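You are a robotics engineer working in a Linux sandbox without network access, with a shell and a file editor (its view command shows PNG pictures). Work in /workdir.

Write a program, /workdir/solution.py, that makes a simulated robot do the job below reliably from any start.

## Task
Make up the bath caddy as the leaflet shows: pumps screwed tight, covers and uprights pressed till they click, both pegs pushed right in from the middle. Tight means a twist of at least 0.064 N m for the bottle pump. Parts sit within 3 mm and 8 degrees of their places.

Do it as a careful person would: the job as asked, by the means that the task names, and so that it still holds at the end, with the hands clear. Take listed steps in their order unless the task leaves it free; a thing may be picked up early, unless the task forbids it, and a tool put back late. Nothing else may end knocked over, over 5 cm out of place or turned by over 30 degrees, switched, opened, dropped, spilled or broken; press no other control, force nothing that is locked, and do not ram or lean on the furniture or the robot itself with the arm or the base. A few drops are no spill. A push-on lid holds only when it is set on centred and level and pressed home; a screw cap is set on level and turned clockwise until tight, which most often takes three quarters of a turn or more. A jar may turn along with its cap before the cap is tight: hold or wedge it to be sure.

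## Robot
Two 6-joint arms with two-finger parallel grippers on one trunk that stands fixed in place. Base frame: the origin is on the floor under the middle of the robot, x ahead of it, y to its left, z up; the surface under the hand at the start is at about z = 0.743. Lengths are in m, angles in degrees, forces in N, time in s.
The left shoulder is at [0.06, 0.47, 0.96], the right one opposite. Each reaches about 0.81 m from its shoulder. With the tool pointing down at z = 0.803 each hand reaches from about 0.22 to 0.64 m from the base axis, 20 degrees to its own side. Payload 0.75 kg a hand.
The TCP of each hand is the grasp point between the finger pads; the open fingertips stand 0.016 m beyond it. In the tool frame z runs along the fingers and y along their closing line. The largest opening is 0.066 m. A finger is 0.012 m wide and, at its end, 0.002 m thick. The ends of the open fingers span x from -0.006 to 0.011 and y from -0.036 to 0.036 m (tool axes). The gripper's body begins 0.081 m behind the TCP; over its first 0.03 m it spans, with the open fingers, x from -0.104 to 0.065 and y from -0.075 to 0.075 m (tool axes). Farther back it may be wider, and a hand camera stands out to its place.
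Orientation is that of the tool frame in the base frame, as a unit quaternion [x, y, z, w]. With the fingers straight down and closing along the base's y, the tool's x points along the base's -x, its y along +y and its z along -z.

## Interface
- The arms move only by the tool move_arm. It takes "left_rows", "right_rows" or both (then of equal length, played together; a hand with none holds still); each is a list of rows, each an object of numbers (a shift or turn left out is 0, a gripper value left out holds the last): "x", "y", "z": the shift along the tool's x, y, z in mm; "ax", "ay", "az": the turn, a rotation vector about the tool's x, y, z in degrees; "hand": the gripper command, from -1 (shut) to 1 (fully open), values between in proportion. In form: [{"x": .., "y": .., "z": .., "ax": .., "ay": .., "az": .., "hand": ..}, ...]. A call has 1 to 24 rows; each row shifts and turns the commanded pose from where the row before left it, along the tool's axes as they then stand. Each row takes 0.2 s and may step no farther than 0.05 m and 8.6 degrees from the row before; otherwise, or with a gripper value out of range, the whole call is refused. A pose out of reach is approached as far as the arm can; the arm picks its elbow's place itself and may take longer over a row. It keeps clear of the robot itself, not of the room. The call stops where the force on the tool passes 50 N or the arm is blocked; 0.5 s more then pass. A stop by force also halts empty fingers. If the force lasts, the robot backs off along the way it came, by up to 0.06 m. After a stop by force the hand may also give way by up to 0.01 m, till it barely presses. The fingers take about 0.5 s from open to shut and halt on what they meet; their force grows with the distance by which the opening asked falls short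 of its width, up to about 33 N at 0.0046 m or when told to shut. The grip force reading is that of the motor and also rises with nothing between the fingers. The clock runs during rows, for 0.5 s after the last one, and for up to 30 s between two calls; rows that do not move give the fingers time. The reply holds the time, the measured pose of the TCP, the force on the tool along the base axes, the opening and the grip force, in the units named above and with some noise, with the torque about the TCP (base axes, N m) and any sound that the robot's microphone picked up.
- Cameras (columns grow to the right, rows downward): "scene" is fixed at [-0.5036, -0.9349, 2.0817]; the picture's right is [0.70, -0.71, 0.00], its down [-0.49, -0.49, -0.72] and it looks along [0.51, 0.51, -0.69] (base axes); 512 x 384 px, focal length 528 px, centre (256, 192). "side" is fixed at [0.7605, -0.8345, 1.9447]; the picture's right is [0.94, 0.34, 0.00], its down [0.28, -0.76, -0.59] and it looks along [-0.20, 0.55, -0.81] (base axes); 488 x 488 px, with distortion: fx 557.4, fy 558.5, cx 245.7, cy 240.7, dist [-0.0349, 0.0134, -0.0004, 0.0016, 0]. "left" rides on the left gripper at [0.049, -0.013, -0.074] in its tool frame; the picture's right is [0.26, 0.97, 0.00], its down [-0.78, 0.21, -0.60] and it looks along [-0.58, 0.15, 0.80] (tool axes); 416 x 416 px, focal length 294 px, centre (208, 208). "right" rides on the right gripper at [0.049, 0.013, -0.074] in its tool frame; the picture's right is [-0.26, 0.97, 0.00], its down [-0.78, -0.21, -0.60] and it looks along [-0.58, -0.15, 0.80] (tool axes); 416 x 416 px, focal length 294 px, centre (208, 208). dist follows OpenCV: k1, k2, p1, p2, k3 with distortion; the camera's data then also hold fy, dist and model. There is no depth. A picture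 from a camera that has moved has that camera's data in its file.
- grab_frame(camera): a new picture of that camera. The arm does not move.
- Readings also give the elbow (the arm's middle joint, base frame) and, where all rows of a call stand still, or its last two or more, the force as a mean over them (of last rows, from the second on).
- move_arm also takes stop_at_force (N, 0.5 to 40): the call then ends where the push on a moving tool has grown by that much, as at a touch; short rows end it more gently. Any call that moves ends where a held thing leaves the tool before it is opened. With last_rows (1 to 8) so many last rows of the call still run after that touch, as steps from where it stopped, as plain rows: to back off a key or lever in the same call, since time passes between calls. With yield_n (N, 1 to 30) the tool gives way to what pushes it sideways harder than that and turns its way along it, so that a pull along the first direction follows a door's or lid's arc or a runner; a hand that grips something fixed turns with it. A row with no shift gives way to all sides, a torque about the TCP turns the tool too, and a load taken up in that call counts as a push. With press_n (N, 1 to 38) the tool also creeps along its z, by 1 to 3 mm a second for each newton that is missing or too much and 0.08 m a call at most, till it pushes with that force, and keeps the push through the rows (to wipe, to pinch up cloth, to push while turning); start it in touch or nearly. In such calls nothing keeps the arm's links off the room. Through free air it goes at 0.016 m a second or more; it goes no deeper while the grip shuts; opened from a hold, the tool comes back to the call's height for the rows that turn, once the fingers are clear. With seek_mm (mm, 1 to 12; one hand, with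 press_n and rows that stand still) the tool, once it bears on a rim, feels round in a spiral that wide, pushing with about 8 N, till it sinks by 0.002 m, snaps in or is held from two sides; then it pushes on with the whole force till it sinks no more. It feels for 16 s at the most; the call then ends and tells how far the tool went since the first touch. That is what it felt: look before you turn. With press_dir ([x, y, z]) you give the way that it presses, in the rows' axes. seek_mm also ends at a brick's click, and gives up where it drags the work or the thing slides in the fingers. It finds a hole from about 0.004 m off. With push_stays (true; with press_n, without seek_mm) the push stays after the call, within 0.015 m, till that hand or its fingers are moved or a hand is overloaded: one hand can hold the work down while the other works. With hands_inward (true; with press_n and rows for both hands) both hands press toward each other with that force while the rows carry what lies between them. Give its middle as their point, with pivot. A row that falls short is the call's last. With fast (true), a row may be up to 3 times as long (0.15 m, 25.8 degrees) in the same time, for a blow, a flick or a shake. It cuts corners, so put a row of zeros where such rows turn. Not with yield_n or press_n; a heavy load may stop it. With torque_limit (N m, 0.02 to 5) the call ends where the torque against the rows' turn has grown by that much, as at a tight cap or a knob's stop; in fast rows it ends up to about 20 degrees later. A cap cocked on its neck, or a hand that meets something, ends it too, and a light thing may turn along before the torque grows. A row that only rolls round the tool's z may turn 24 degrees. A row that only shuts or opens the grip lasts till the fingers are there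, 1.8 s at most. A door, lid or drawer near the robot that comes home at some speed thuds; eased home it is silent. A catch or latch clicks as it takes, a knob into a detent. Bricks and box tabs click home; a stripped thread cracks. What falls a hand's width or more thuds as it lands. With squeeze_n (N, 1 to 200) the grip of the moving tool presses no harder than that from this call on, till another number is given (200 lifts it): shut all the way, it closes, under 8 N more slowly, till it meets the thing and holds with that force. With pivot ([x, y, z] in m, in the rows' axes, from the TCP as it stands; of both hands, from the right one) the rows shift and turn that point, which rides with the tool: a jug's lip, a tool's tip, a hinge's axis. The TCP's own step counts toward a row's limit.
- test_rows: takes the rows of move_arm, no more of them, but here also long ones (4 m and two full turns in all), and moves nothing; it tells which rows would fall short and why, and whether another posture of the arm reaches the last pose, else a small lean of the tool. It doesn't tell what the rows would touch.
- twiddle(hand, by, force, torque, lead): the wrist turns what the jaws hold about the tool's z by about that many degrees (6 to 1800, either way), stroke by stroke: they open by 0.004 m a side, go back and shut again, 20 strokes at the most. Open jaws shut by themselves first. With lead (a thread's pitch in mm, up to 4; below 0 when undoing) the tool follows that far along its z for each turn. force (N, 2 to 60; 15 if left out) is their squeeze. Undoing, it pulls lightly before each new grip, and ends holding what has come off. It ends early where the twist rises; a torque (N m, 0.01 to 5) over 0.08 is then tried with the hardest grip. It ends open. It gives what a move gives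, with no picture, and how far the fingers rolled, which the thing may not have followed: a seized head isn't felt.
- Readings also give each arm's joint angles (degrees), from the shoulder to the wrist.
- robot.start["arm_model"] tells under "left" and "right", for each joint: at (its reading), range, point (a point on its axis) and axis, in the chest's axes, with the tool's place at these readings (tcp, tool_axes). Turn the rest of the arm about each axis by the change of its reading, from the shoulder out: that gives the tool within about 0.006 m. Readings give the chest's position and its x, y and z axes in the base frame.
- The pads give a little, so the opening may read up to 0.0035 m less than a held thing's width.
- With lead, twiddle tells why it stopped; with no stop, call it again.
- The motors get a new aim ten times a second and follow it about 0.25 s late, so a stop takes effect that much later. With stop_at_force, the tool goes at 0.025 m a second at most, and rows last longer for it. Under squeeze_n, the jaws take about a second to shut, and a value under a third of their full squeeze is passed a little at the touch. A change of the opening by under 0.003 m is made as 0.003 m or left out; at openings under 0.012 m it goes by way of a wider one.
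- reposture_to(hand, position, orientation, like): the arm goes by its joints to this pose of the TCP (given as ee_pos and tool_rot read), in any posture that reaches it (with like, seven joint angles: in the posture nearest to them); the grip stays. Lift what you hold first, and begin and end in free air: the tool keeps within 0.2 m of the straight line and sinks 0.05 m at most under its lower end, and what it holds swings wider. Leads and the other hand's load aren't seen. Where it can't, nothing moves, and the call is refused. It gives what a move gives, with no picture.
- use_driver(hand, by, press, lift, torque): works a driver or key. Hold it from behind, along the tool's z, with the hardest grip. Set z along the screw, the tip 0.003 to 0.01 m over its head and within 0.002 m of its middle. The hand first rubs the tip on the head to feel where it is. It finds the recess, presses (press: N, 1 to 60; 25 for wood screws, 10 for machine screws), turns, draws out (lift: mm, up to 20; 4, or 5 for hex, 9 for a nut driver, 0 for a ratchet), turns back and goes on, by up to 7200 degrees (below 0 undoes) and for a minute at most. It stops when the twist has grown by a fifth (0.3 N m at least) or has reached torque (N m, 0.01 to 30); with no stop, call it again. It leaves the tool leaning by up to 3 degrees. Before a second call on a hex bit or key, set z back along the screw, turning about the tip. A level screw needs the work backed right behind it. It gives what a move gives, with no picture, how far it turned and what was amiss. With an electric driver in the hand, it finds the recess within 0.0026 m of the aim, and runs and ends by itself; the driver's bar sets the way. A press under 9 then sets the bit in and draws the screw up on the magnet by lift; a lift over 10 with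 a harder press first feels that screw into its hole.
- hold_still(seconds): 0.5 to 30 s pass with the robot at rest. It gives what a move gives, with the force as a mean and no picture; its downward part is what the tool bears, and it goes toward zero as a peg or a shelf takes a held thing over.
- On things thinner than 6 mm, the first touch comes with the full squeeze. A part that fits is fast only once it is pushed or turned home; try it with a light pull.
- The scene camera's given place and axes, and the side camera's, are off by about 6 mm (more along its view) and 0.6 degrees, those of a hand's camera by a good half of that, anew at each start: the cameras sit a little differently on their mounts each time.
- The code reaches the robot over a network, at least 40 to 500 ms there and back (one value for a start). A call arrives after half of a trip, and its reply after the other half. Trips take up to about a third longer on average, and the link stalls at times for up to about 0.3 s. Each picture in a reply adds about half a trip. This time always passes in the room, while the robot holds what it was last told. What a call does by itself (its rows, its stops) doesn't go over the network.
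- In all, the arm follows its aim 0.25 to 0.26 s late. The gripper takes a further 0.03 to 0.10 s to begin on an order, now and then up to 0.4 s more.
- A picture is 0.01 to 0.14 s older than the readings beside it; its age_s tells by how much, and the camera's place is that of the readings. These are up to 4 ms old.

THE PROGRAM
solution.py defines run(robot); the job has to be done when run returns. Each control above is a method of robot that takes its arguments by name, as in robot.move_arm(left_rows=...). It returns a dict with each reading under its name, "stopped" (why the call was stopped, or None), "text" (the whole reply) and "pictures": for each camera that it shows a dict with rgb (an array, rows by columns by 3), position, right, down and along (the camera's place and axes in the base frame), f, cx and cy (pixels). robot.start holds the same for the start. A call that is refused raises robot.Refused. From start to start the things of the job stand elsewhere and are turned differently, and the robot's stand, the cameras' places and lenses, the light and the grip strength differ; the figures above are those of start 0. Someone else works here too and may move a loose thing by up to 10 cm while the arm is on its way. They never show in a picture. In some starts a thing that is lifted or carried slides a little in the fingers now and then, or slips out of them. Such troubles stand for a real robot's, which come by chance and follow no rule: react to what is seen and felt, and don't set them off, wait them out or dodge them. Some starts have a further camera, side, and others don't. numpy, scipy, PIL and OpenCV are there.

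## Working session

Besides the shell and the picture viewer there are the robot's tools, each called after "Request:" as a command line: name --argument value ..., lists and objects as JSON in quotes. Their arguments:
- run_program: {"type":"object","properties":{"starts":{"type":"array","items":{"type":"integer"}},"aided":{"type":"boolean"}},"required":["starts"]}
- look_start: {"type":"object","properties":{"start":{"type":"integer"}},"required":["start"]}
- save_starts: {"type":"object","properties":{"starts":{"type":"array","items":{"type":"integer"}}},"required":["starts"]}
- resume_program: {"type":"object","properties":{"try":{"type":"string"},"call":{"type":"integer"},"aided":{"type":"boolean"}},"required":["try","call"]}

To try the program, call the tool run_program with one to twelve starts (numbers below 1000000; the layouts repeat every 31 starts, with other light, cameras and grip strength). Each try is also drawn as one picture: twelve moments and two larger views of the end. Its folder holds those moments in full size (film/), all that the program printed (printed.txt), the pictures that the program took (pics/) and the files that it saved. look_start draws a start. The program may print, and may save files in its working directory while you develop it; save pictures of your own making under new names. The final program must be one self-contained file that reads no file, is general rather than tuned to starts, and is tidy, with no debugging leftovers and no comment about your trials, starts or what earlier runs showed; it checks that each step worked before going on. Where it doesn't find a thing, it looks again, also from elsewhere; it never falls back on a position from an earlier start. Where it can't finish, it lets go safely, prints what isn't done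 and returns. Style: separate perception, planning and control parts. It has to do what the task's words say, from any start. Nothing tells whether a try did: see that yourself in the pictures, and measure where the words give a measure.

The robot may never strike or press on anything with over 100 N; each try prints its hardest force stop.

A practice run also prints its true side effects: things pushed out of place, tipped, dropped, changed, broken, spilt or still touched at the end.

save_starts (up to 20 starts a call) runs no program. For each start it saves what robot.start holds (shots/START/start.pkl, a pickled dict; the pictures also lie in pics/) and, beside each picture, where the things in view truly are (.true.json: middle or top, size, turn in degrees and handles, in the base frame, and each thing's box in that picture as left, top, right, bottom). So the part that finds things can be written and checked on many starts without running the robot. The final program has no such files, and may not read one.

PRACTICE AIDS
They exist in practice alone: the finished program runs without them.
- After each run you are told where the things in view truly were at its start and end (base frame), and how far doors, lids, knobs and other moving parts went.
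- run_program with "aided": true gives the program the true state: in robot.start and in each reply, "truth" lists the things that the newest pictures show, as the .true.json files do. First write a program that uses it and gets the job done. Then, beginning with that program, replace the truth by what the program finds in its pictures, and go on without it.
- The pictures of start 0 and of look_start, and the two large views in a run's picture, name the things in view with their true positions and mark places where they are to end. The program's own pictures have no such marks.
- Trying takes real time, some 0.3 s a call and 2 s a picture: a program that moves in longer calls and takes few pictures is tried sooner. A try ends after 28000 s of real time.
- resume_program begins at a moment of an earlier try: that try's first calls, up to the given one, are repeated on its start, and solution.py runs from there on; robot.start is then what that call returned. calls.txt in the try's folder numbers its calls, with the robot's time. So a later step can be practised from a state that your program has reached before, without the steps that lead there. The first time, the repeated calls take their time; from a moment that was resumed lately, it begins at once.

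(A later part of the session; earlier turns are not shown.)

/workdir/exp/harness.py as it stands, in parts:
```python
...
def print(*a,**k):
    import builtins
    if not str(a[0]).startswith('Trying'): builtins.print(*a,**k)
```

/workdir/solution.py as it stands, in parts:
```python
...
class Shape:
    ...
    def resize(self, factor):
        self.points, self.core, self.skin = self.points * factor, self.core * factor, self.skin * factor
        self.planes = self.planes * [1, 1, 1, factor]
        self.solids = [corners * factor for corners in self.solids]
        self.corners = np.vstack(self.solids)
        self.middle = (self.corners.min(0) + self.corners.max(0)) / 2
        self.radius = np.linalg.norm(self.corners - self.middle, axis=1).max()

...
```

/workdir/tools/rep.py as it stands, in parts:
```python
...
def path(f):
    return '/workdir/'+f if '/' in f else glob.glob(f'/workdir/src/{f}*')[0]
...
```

Request:
run_program --starts '[1006,1007,1008,1009,1010,1011]'

```text
start 1006: the program ran to its end; ended at 2227 s after 1068 calls; force stops 0; side effects: none; picture: runs/054_start1006/film.png
truly, at the start (base frame, m): caddy base middle [0.474, 0.051, 0.753], turned -88.0 degrees; blue refill bottle middle [0.681, 0.456, 0.784], turned -22.0 degrees; pink refill bottle middle [0.558, 0.306, 0.784], turned 7.0 degrees; green refill bottle middle [0.297, 0.522, 0.784], turned 2.0 degrees; yellow refill bottle middle [0.65, 0.09, 0.784], turned -160.0 degrees; orange wrapped soap middle [0.674, -0.373, 0.769], turned -25.0 degrees; black wrapped soap middle [0.487, -0.142, 0.769], turned 96.0 degrees; wooden bath token middle [0.588, -0.301, 0.778], turned -88.0 degrees; caddy handle middle [0.346, -0.281, 0.745], turned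 64.0 degrees; locking peg middle [0.48, -0.424, 0.748], turned -135.0 degrees; locking peg middle [0.463, -0.229, 0.748], turned -69.0 degrees; bottle pump middle [0.48, 0.53, 0.752], turned -132.0 degrees; clear pump cover middle [0.378, 0.249, 0.758], turned 163.0 degrees; bottle pump middle [0.462, 0.374, 0.795], turned -88.0 degrees; clear pump cover middle [0.299, 0.25, 0.758], turned -78.0 degrees; bottle pump middle [0.487, 0.309, 0.795], turned -56.0 degrees
truly, at the end (base frame, m): caddy base middle [0.381, 0.002, 0.753], turned -98.0 degrees; blue refill bottle middle [0.429, 0.059, 0.79], turned -99.0 degrees; pink refill bottle middle [0.411, -0.066, 0.79], turned 171.0 degrees; green refill bottle middle [0.352, 0.07, 0.79], turned 82.0 degrees; yellow refill bottle middle [0.334, -0.055, 0.79], turned 171.0 degrees; orange wrapped soap middle [0.42, -0.003, 0.775], turned -98.0 degrees; black wrapped soap middle [0.343, 0.008, 0.775], turned 82.0 degrees; wooden bath token middle [0.381, 0.001, 0.781], turned -98.0 degrees; caddy handle middle [0.382, 0.003, 0.901], turned -98.0 degrees; locking peg middle [0.367, -0.102, 0.915], turned -99.0 degrees; locking peg middle [0.397, 0.106, 0.915], turned 82.0 degrees; bottle pump middle [0.429, 0.059, 0.811], turned 170.0 degrees; clear pump cover middle [0.429, 0.059, 0.84], turned 89.0 degrees; bottle pump middle [0.411, -0.066, 0.811], turned 108.0 degrees; clear pump cover middle [0.411, -0.066, 0.84], turned 164.0 degrees; bottle pump middle [0.352, 0.07, 0.811], turned 126.0 degrees
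Trying again: things have moved at the upright.
Trying again: the fingers have met something at the upright.
The caddy is made up.

start 1007: the program ran to its end; ended at 2897 s after 1298 calls; force stops 0; side effects: none; picture: runs/054_start1007/film.png
truly, at the start (base frame, m): caddy base middle [0.48, -0.079, 0.75], turned 89.0 degrees; blue refill bottle middle [0.727, 0.316, 0.779], turned 15.0 degrees; pink refill bottle middle [0.643, 0.005, 0.779], turned 157.0 degrees; green refill bottle middle [0.339, 0.256, 0.779], turned -28.0 degrees; yellow refill bottle middle [0.632, -0.072, 0.779], turned -155.0 degrees; orange wrapped soap middle [0.762, -0.456, 0.765], turned -166.0 degrees; black wrapped soap middle [0.323, -0.055, 0.765], turned -10.0 degrees; wooden bath token middle [0.601, -0.428, 0.773], turned -91.0 degrees; caddy handle middle [0.359, -0.398, 0.742], turned -87.0 degrees; locking peg middle [0.44, -0.387, 0.744], turned -54.0 degrees; locking peg middle [0.56, -0.477, 0.744], turned 103.0 degrees; bottle pump middle [0.664, 0.146, 0.755], turned 92.0 degrees; clear pump cover middle [0.318, 0.011, 0.755], turned -9.0 degrees; bottle pump middle [0.584, 0.124, 0.749], turned -6.0 degrees; clear pump cover middle [0.422, 0.094, 0.755], turned 88.0 degrees; bottle pump middle [0.561, 0.135, 0.75], turned -34.0 degrees
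truly, at the end (base frame, m): caddy base middle [0.398, -0.007, 0.75], turned 94.0 degrees; blue refill bottle middle [0.43, 0.056, 0.784], turned -86.0 degrees; pink refill bottle middle [0.439, -0.064, 0.784], turned 93.0 degrees; green refill bottle middle [0.356, 0.05, 0.784], turned 94.0 degrees; yellow refill bottle middle [0.366, -0.07, 0.784], turned -176.0 degrees; orange wrapped soap middle [0.435, -0.004, 0.771], turned -85.0 degrees; black wrapped soap middle [0.361, -0.011, 0.771], turned -86.0 degrees; wooden bath token middle [0.397, -0.008, 0.776], turned 94.0 degrees; caddy handle middle [0.398, -0.008, 0.89], turned 94.0 degrees; locking peg middle [0.391, 0.091, 0.904], turned 96.0 degrees; locking peg middle [0.405, -0.108, 0.904], turned -85.0 degrees; bottle pump middle [0.356, 0.05, 0.804], turned 155.0 degrees; clear pump cover middle [0.43, 0.056, 0.833], turned -145.0 degrees; bottle pump middle [0.439, -0.064, 0.804], turned 76.0 degrees; clear pump cover middle [0.366, -0.07, 0.833], turned -163.0 degrees; bottle pump middle [0.366, -0.07, 0.804], turned 77.0 degrees
Trying again: things have moved at the cover.
The caddy is made up.

start 1008: the program ran to its end; ended at 2512 s after 1186 calls; force stops 0; side effects: none; picture: runs/054_start1008/film.png
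truly, at the start (base frame, m): caddy base middle [0.423, -0.043, 0.754], turned 93.0 degrees; blue refill bottle middle [0.275, 0.432, 0.785], turned -76.0 degrees; pink refill bottle middle [0.563, -0.149, 0.785], turned -159.0 degrees; green refill bottle middle [0.352, 0.186, 0.785], turned -73.0 degrees; yellow refill bottle middle [0.565, -0.047, 0.785], turned 69.0 degrees; orange wrapped soap middle [0.608, -0.504, 0.771], turned 87.0 degrees; black wrapped soap middle [0.465, -0.234, 0.771], turned 152.0 degrees; wooden bath token middle [0.573, -0.404, 0.779], turned -87.0 degrees; caddy handle middle [0.299, -0.33, 0.746], turned -90.0 degrees; locking peg middle [0.398, -0.272, 0.749], turned -110.0 degrees; locking peg middle [0.395, -0.412, 0.749], turned 0.0 degrees; bottle pump middle [0.47, 0.413, 0.753], turned -56.0 degrees; clear pump cover middle [0.276, 0.149, 0.76], turned 71.0 degrees; bottle pump middle [0.583, 0.213, 0.753], turned -158.0 degrees; clear pump cover middle [0.285, 0.241, 0.76], turned -87.0 degrees; bottle pump middle [0.396, 0.186, 0.759], turned 156.0 degrees
truly, at the end (base frame, m): caddy base middle [0.386, -0.051, 0.754], turned 113.0 degrees; blue refill bottle middle [0.399, 0.023, 0.791], turned -157.0 degrees; pink refill bottle middle [0.447, -0.095, 0.791], turned -68.0 degrees; green refill bottle middle [0.325, -0.007, 0.791], turned -67.0 degrees; yellow refill bottle middle [0.375, -0.125, 0.791], turned 112.0 degrees; orange wrapped soap middle [0.423, -0.035, 0.777], turned -67.0 degrees; black wrapped soap middle [0.351, -0.065, 0.777], turned 113.0 degrees; wooden bath token middle [0.387, -0.05, 0.782], turned -67.0 degrees; caddy handle middle [0.386, -0.051, 0.904], turned 112.0 degrees; locking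 peg middle [0.346, 0.048, 0.919], turned 112.0 degrees; locking peg middle [0.427, -0.149, 0.919], turned -68.0 degrees; bottle pump middle [0.325, -0.007, 0.813], turned 32.0 degrees; clear pump cover middle [0.399, 0.023, 0.843], turned 96.0 degrees; bottle pump middle [0.399, 0.023, 0.813], turned 156.0 degrees; clear pump cover middle [0.447, -0.095, 0.843], turned 81.0 degrees; bottle pump middle [0.375, -0.125, 0.813], turned 128.0 degrees
Trying again: the cover has slipped out of the fingers.
Trying again: things have moved at the cover.
The caddy is made up.

start 1009: the program ran to its end; ended at 2860 s after 1360 calls; force stops 0; side effects: none; picture: runs/054_start1009/film.png
truly, at the start (base frame, m): caddy base middle [0.538, 0.026, 0.747], turned -90.0 degrees; blue refill bottle middle [0.649, 0.372, 0.778], turned 66.0 degrees; pink refill bottle middle [0.685, 0.267, 0.778], turned -153.0 degrees; green refill bottle middle [0.445, 0.507, 0.778], turned -134.0 degrees; yellow refill bottle middle [0.385, 0.344, 0.778], turned -156.0 degrees; orange wrapped soap middle [0.67, 0.105, 0.764], turned -133.0 degrees; black wrapped soap middle [0.467, -0.156, 0.764], turned -97.0 degrees; wooden bath token middle [0.632, -0.341, 0.772], turned -92.0 degrees; caddy handle middle [0.364, -0.164, 0.739], turned -94.0 degrees; locking peg middle [0.49, -0.407, 0.741], turned 103.0 degrees; locking peg middle [0.516, -0.249, 0.741], turned 11.0 degrees; bottle pump middle [0.547, 0.485, 0.747], turned -97.0 degrees; clear pump cover middle [0.397, 0.205, 0.752], turned -43.0 degrees; bottle pump middle [0.587, 0.347, 0.746], turned -5.0 degrees; clear pump cover middle [0.473, 0.275, 0.759], turned -75.0 degrees; bottle pump middle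 [0.612, 0.27, 0.746], turned 160.0 degrees
truly, at the end (base frame, m): caddy base middle [0.394, 0.018, 0.747], turned -90.0 degrees; blue refill bottle middle [0.434, 0.082, 0.784], turned 0.0 degrees; pink refill bottle middle [0.434, -0.047, 0.784], turned -180.0 degrees; green refill bottle middle [0.354, 0.082, 0.784], turned -90.0 degrees; yellow refill bottle middle [0.355, -0.048, 0.784], turned -90.0 degrees; orange wrapped soap middle [0.435, 0.019, 0.77], turned -90.0 degrees; black wrapped soap middle [0.355, 0.017, 0.77], turned -90.0 degrees; wooden bath token middle [0.394, 0.018, 0.775], turned -89.0 degrees; caddy handle middle [0.395, 0.018, 0.898], turned 90.0 degrees; locking peg middle [0.395, -0.09, 0.913], turned -90.0 degrees; locking peg middle [0.394, 0.125, 0.913], turned 90.0 degrees; bottle pump middle [0.434, -0.047, 0.806], turned -156.0 degrees; clear pump cover middle [0.354, 0.082, 0.836], turned 72.0 degrees; bottle pump middle [0.355, -0.048, 0.806], turned 155.0 degrees; clear pump cover middle [0.434, 0.082, 0.836], turned -24.0 degrees; bottle pump middle [0.354, 0.082, 0.806], turned 157.0 degrees
Trying again: things have moved at the pump.
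Trying again: things have moved at the pump.
Trying again: the front right cover does not sit right.
Trying again: things have moved at the upright.
Trying again: things have moved at the upright.
Trying again: things have moved at the upright.
The caddy is made up.

start 1010: the program ran to its end; ended at 2877 s after 1137 calls; force stops 0; side effects: none; picture: runs/054_start1010/film.png
truly, at the start (base frame, m): caddy base middle [0.435, 0.109, 0.754], turned -3.0 degrees; blue refill bottle middle [0.613, 0.432, 0.786], turned -75.0 degrees; pink refill bottle middle [0.619, 0.232, 0.786], turned -15.0 degrees; green refill bottle middle [0.691, 0.496, 0.786], turned 31.0 degrees; yellow refill bottle middle [0.643, 0.133, 0.786], turned 88.0 degrees; orange wrapped soap middle [0.321, -0.009, 0.771], turned 176.0 degrees; black wrapped soap middle [0.327, -0.188, 0.771], turned -137.0 degrees; wooden bath token middle [0.616, -0.269, 0.78], turned -89.0 degrees; caddy handle middle [0.447, -0.13, 0.746], turned -78.0 degrees; locking peg middle [0.534, -0.344, 0.748], turned -158.0 degrees; locking peg middle [0.544, -0.156, 0.748], turned 58.0 degrees; bottle pump middle [0.435, 0.535, 0.753], turned -164.0 degrees; clear pump cover middle [0.348, 0.328, 0.76], turned 2.0 degrees; bottle pump middle [0.447, 0.411, 0.753], turned 20.0 degrees; clear pump cover middle [0.414, 0.348, 0.767], turned -89.0 degrees; bottle pump middle [0.481, 0.336, 0.797], turned 9.0 degrees
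truly, at the end (base frame, m): caddy base middle [0.396, 0.014, 0.754], turned 82.0 degrees; blue refill bottle middle [0.346, -0.046, 0.793], turned 171.0 degrees; pink refill bottle middle [0.365, 0.087, 0.793], turned -98.0 degrees; green refill bottle middle [0.427, -0.058, 0.793], turned -98.0 degrees; yellow refill bottle middle [0.446, 0.075, 0.793], turned -8.0 degrees; orange wrapped soap middle [0.356, 0.02, 0.778], turned -98.0 degrees; black wrapped soap middle [0.436, 0.008, 0.778], turned -98.0 degrees; wooden bath token middle [0.396, 0.014, 0.783], turned -98.0 degrees; caddy handle middle [0.397, 0.014, 0.91], turned 82.0 degrees; locking peg middle [0.379, -0.096, 0.926], turned -98.0 degrees; locking peg middle [0.412, 0.124, 0.926], turned 82.0 degrees; bottle pump middle [0.346, -0.046, 0.815], turned 153.0 degrees; clear pump cover middle [0.365, 0.087, 0.846], turned 65.0 degrees; bottle pump middle [0.427, -0.058, 0.815], turned 126.0 degrees; clear pump cover middle [0.346, -0.046, 0.846], turned 25.0 degrees; bottle pump middle [0.365, 0.087, 0.815], turned -7.0 degrees
Trying again: things have moved at the pump.
Trying again: the right arm does not reach.
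The caddy is made up.

start 1011: the program ran to its end; ended at 2608 s after 1161 calls; force stops 0; side effects: none; picture: runs/054_start1011/film.png
truly, at the start (base frame, m): caddy base middle [0.336, -0.08, 0.758], turned -99.0 degrees; blue refill bottle middle [0.464, 0.401, 0.789], turned 4.0 degrees; pink refill bottle middle [0.557, -0.135, 0.789], turned -87.0 degrees; green refill bottle middle [0.679, 0.263, 0.789], turned 12.0 degrees; yellow refill bottle middle [0.6, 0.415, 0.789], turned 21.0 degrees; orange wrapped soap middle [0.545, -0.044, 0.774], turned 27.0 degrees; black wrapped soap middle [0.404, -0.575, 0.774], turned -177.0 degrees; wooden bath token middle [0.541, -0.458, 0.783], turned -93.0 degrees; caddy handle middle [0.287, -0.403, 0.749], turned -104.0 degrees; locking peg middle [0.4, -0.304, 0.752], turned -22.0 degrees; locking peg middle [0.476, -0.333, 0.752], turned -37.0 degrees; bottle pump middle [0.518, 0.342, 0.763], turned 116.0 degrees; clear pump cover middle [0.379, 0.097, 0.77], turned -95.0 degrees; bottle pump middle [0.585, 0.209, 0.763], turned 146.0 degrees; clear pump cover middle [0.311, 0.114, 0.77], turned -57.0 degrees; bottle pump middle [0.475, 0.161, 0.8], turned -93.0 degrees
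truly, at the end (base frame, m): caddy base middle [0.334, -0.081, 0.758], turned -99.0 degrees; blue refill bottle middle [0.383, -0.023, 0.795], turned 80.0 degrees; pink refill bottle middle [0.362, -0.151, 0.795], turned 171.0 degrees; green refill bottle middle [0.306, -0.011, 0.795], turned -100.0 degrees; yellow refill bottle middle [0.284, -0.139, 0.795], turned -9.0 degrees; orange wrapped soap middle [0.373, -0.087, 0.781], turned 81.0 degrees; black wrapped soap middle [0.295, -0.075, 0.781], turned -99.0 degrees; wooden bath token middle [0.334, -0.081, 0.786], turned 81.0 degrees; caddy handle middle [0.334, -0.081, 0.909], turned 81.0 degrees; locking peg middle [0.317, -0.188, 0.924], turned -99.0 degrees; locking peg middle [0.352, 0.025, 0.924], turned 80.0 degrees; bottle pump middle [0.383, -0.023, 0.817], turned 163.0 degrees; clear pump cover middle [0.383, -0.023, 0.847], turned 49.0 degrees; bottle pump middle [0.362, -0.151, 0.817], turned 99.0 degrees; clear pump cover middle [0.362, -0.151, 0.847], turned 137.0 degrees; bottle pump middle [0.306, -0.011, 0.817], turned 19.0 degrees
Trying again: things have moved at the pump.
Trying again: things have moved at the upright.
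The caddy is made up.
```

```bash
cd /workdir && md5sum solution.py tmp/final_v1.py runs/054_start1011/solution.py && ls runs/054_start1011 && sed -n '300,303p' runs/054_start1011/calls.txt | cut -c1-200; for d in runs/05[34]_start*; do echo "$d clicks $(grep -c -E 'click|snap' $d/calls.txt) thuds $(grep -c thud $d/calls.txt) cracks $(grep -c crack $d/calls.txt) torque-stops $(grep -c 'torque grew' $d/calls.txt) slips $(grep -c slipped $d/printed.txt) lines $(wc -l < $d/printed.txt)"; done; cat runs/05[34]_start*/printed.txt | sort | uniq -c | sort -rn; python - <<'E'
import cv2,glob,os,numpy as np
A=[];B=[]
for d in sorted(glob.glob('/workdir/runs/05[34]_start*')):
    fs=sorted(glob.glob(d+'/pics/*.png'),key=lambda f:int(os.path.basename(f).split('_')[0]))
    im=cv2.resize(cv2.imread(fs[-1]),(380,380)); cv2.putText(im,d[-4:],(5,22),0,.7,(0,255,255),2); A.append(im)
    F=sorted(glob.glob(d+'/film/*.png')); p=np.hstack([cv2.resize(cv2.imread(f),(300,225),interpolation=cv2.INTER_AREA) for f in (F[0],F[-1])]); cv2.putText(p,d[-4:],(5,22),0,.7,(0,255,255),2); B.append(p)
cv2.imwrite('/workdir/tmp/m.png',np.vstack([np.hstack(A[i:i+4]) for i in (0,4,8)]))
cv2.imwrite('/workdir/tmp/m2.png',np.vstack([np.hstack(B[i:i+3]) for i in (0,3,6,9)]))
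E
```

```text
aee5f25cfbccd71226e47aa2a7b50764  solution.py
aee5f25cfbccd71226e47aa2a7b50764  tmp/final_v1.py
aee5f25cfbccd71226e47aa2a7b50764  runs/054_start1011/solution.py
calls.txt
film
film.png
pics
printed.txt
solution.py
300 615.2 s grab_frame
301 621.5 s move_arm
302 622.7 s move_arm
303 622.8 s grab_frame
runs/053_start1000 clicks 0 thuds 0 cracks 0 torque-stops 0 slips 2 lines 5
runs/053_start1001 clicks 0 thuds 0 cracks 0 torque-stops 0 slips 0 lines 4
runs/053_start1002 clicks 0 thuds 0 cracks 0 torque-stops 0 slips 1 lines 5
runs/053_start1003 clicks 0 thuds 0 cracks 0 torque-stops 0 slips 0 lines 5
runs/053_start1004 clicks 0 thuds 0 cracks 0 torque-stops 0 slips 0 lines 4
runs/053_start1005 clicks 0 thuds 0 cracks 0 torque-stops 0 slips 0 lines 1
runs/054_start1006 clicks 0 thuds 0 cracks 0 torque-stops 0 slips 0 lines 3
runs/054_start1007 clicks 0 thuds 0 cracks 0 torque-stops 0 slips 0 lines 2
runs/054_start1008 clicks 0 thuds 0 cracks 0 torque-stops 0 slips 1 lines 3
runs/054_start1009 clicks 0 thuds 0 cracks 0 torque-stops 0 slips 0 lines 7
runs/054_start1010 clicks 0 thuds 0 cracks 0 torque-stops 0 slips 0 lines 3
runs/054_start1011 clicks 0 thuds 0 cracks 0 torque-stops 0 slips 0 lines 3
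     12 The caddy is made up.
      6 Trying again: things have moved at the upright.
      6 Trying again: things have moved at the pump.
      4 Trying again: the cover is upside down.
      3 Trying again: things have moved at the cover.
      2 Trying again: things have moved at the handle.
      2 Trying again: the base has slipped out of the fingers.
      1 Trying again: the upright has slipped out of the fingers.
      1 Trying again: the right arm does not reach.
      1 Trying again: the orange soap is askew in the fingers.
      1 Trying again: the left arm has no clear way.
      1 Trying again: the front right cover does not sit right.
      1 Trying again: the front left cover does not sit right.
      1 Trying again: the fingers have met something at the upright.
      1 Trying again: the fingers have met something at the handle.
      1 Trying again: the cover has slipped out of the fingers.
      1 Trying again: the caddy is not where it was.
```

View /workdir/tmp/m.png

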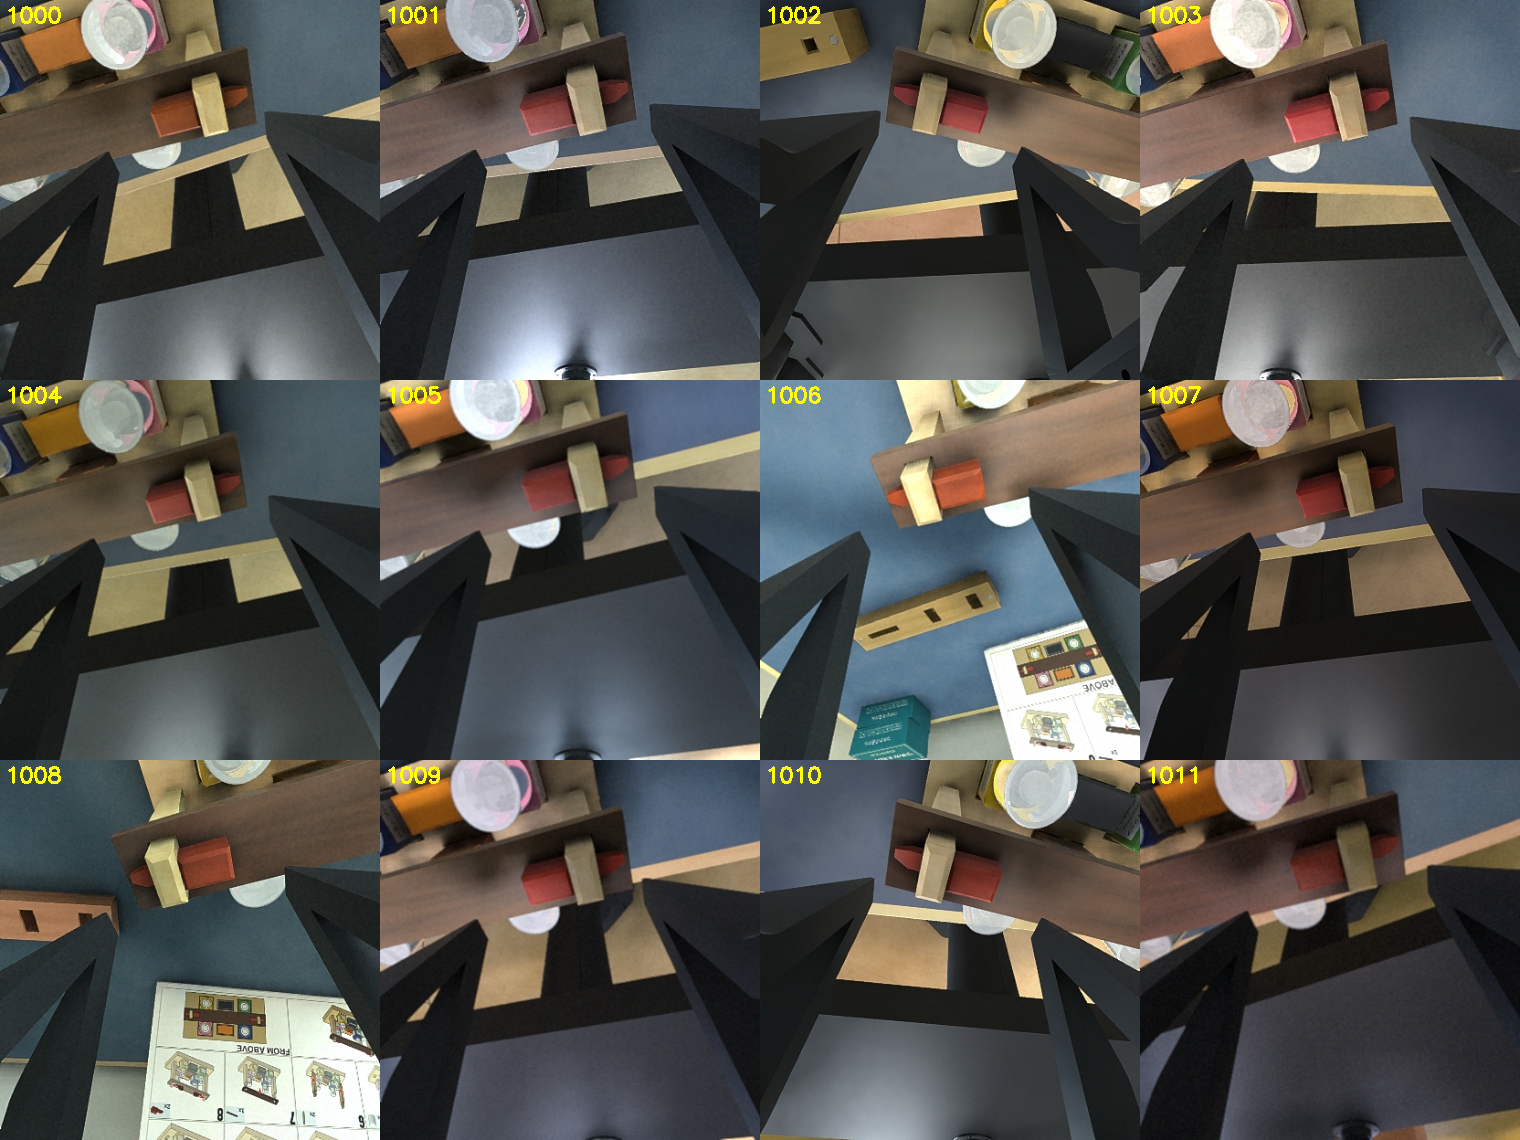

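View /workdir/tmp/m2.png

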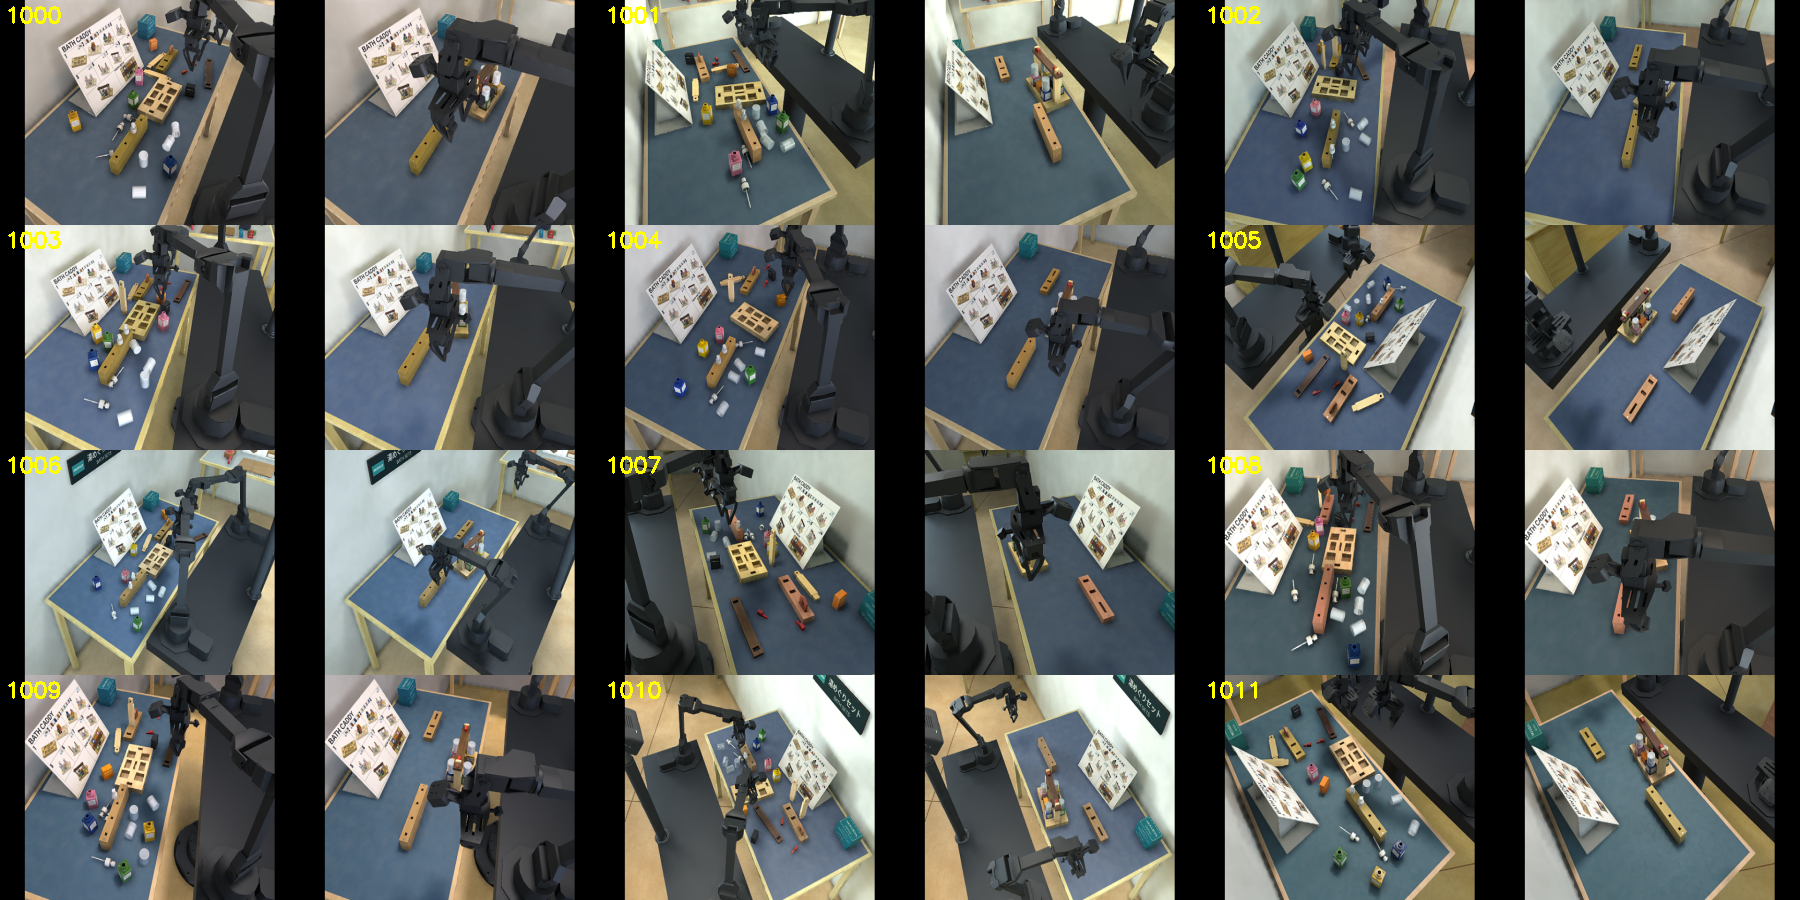

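```bash
cd /workdir && python - <<'E'
import cv2,glob,os,numpy as np
fs=sorted(glob.glob('/workdir/runs/053_start1002/pics/*.png'),key=lambda f:int(os.path.basename(f).split('_')[0]))[-22:]
def pink(f):
    h=cv2.cvtColor(cv2.imread(f),cv2.COLOR_BGR2HSV); return np.sum((h[...,0]>155)&(h[...,0]<175)&(h[...,1]>60)&(h[...,1]<150)&(h[...,2]>50))
ims=[]
for f in sorted(sorted(fs,key=pink)[-6:],key=fs.index):
    im=cv2.imread(f); cv2.putText(im,os.path.basename(f),(5,22),0,.6,(0,255,255),2); ims.append(im)
print(os.path.basename(fs[-1])); cv2.imwrite('/workdir/tmp/m.png',np.vstack([np.hstack(ims[:3]),np.hstack(ims[3:])]))
E
```

```text
1261_left.png
```

View /workdir/tmp/m.png

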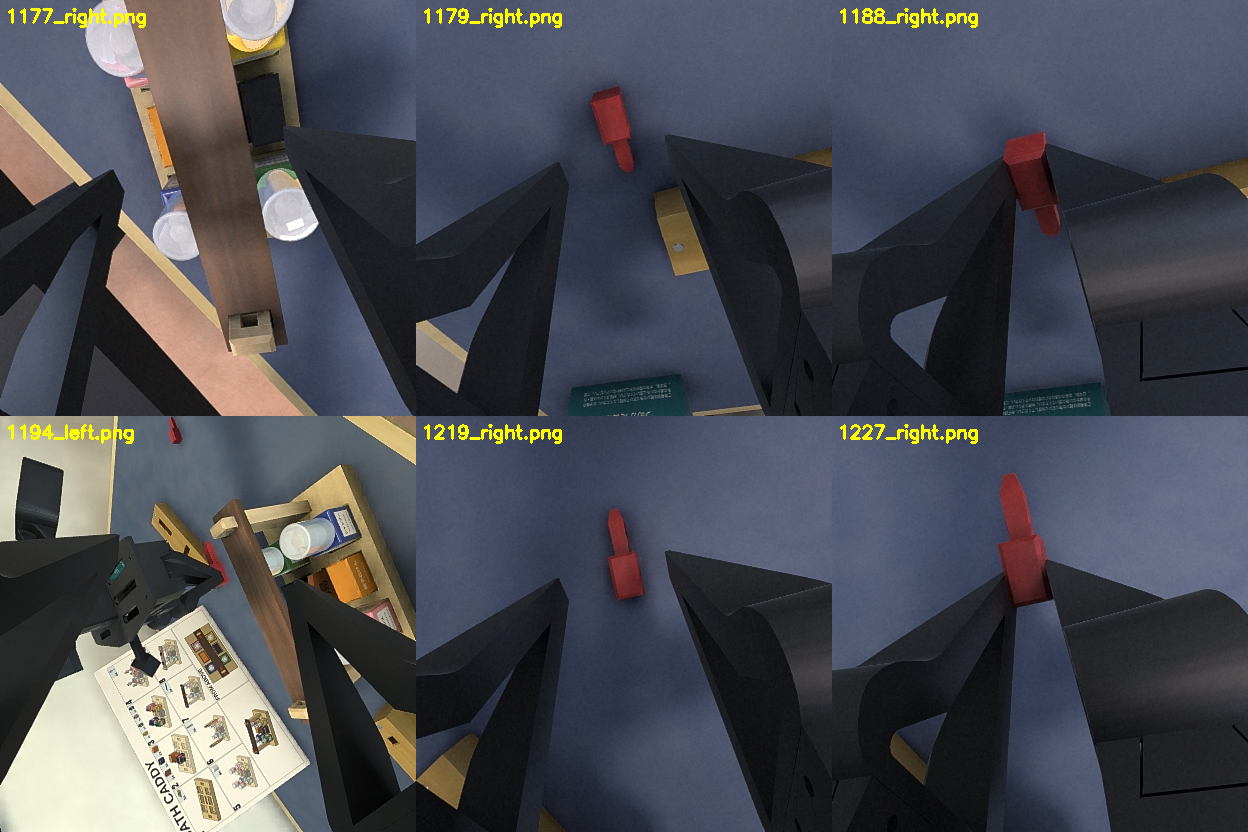

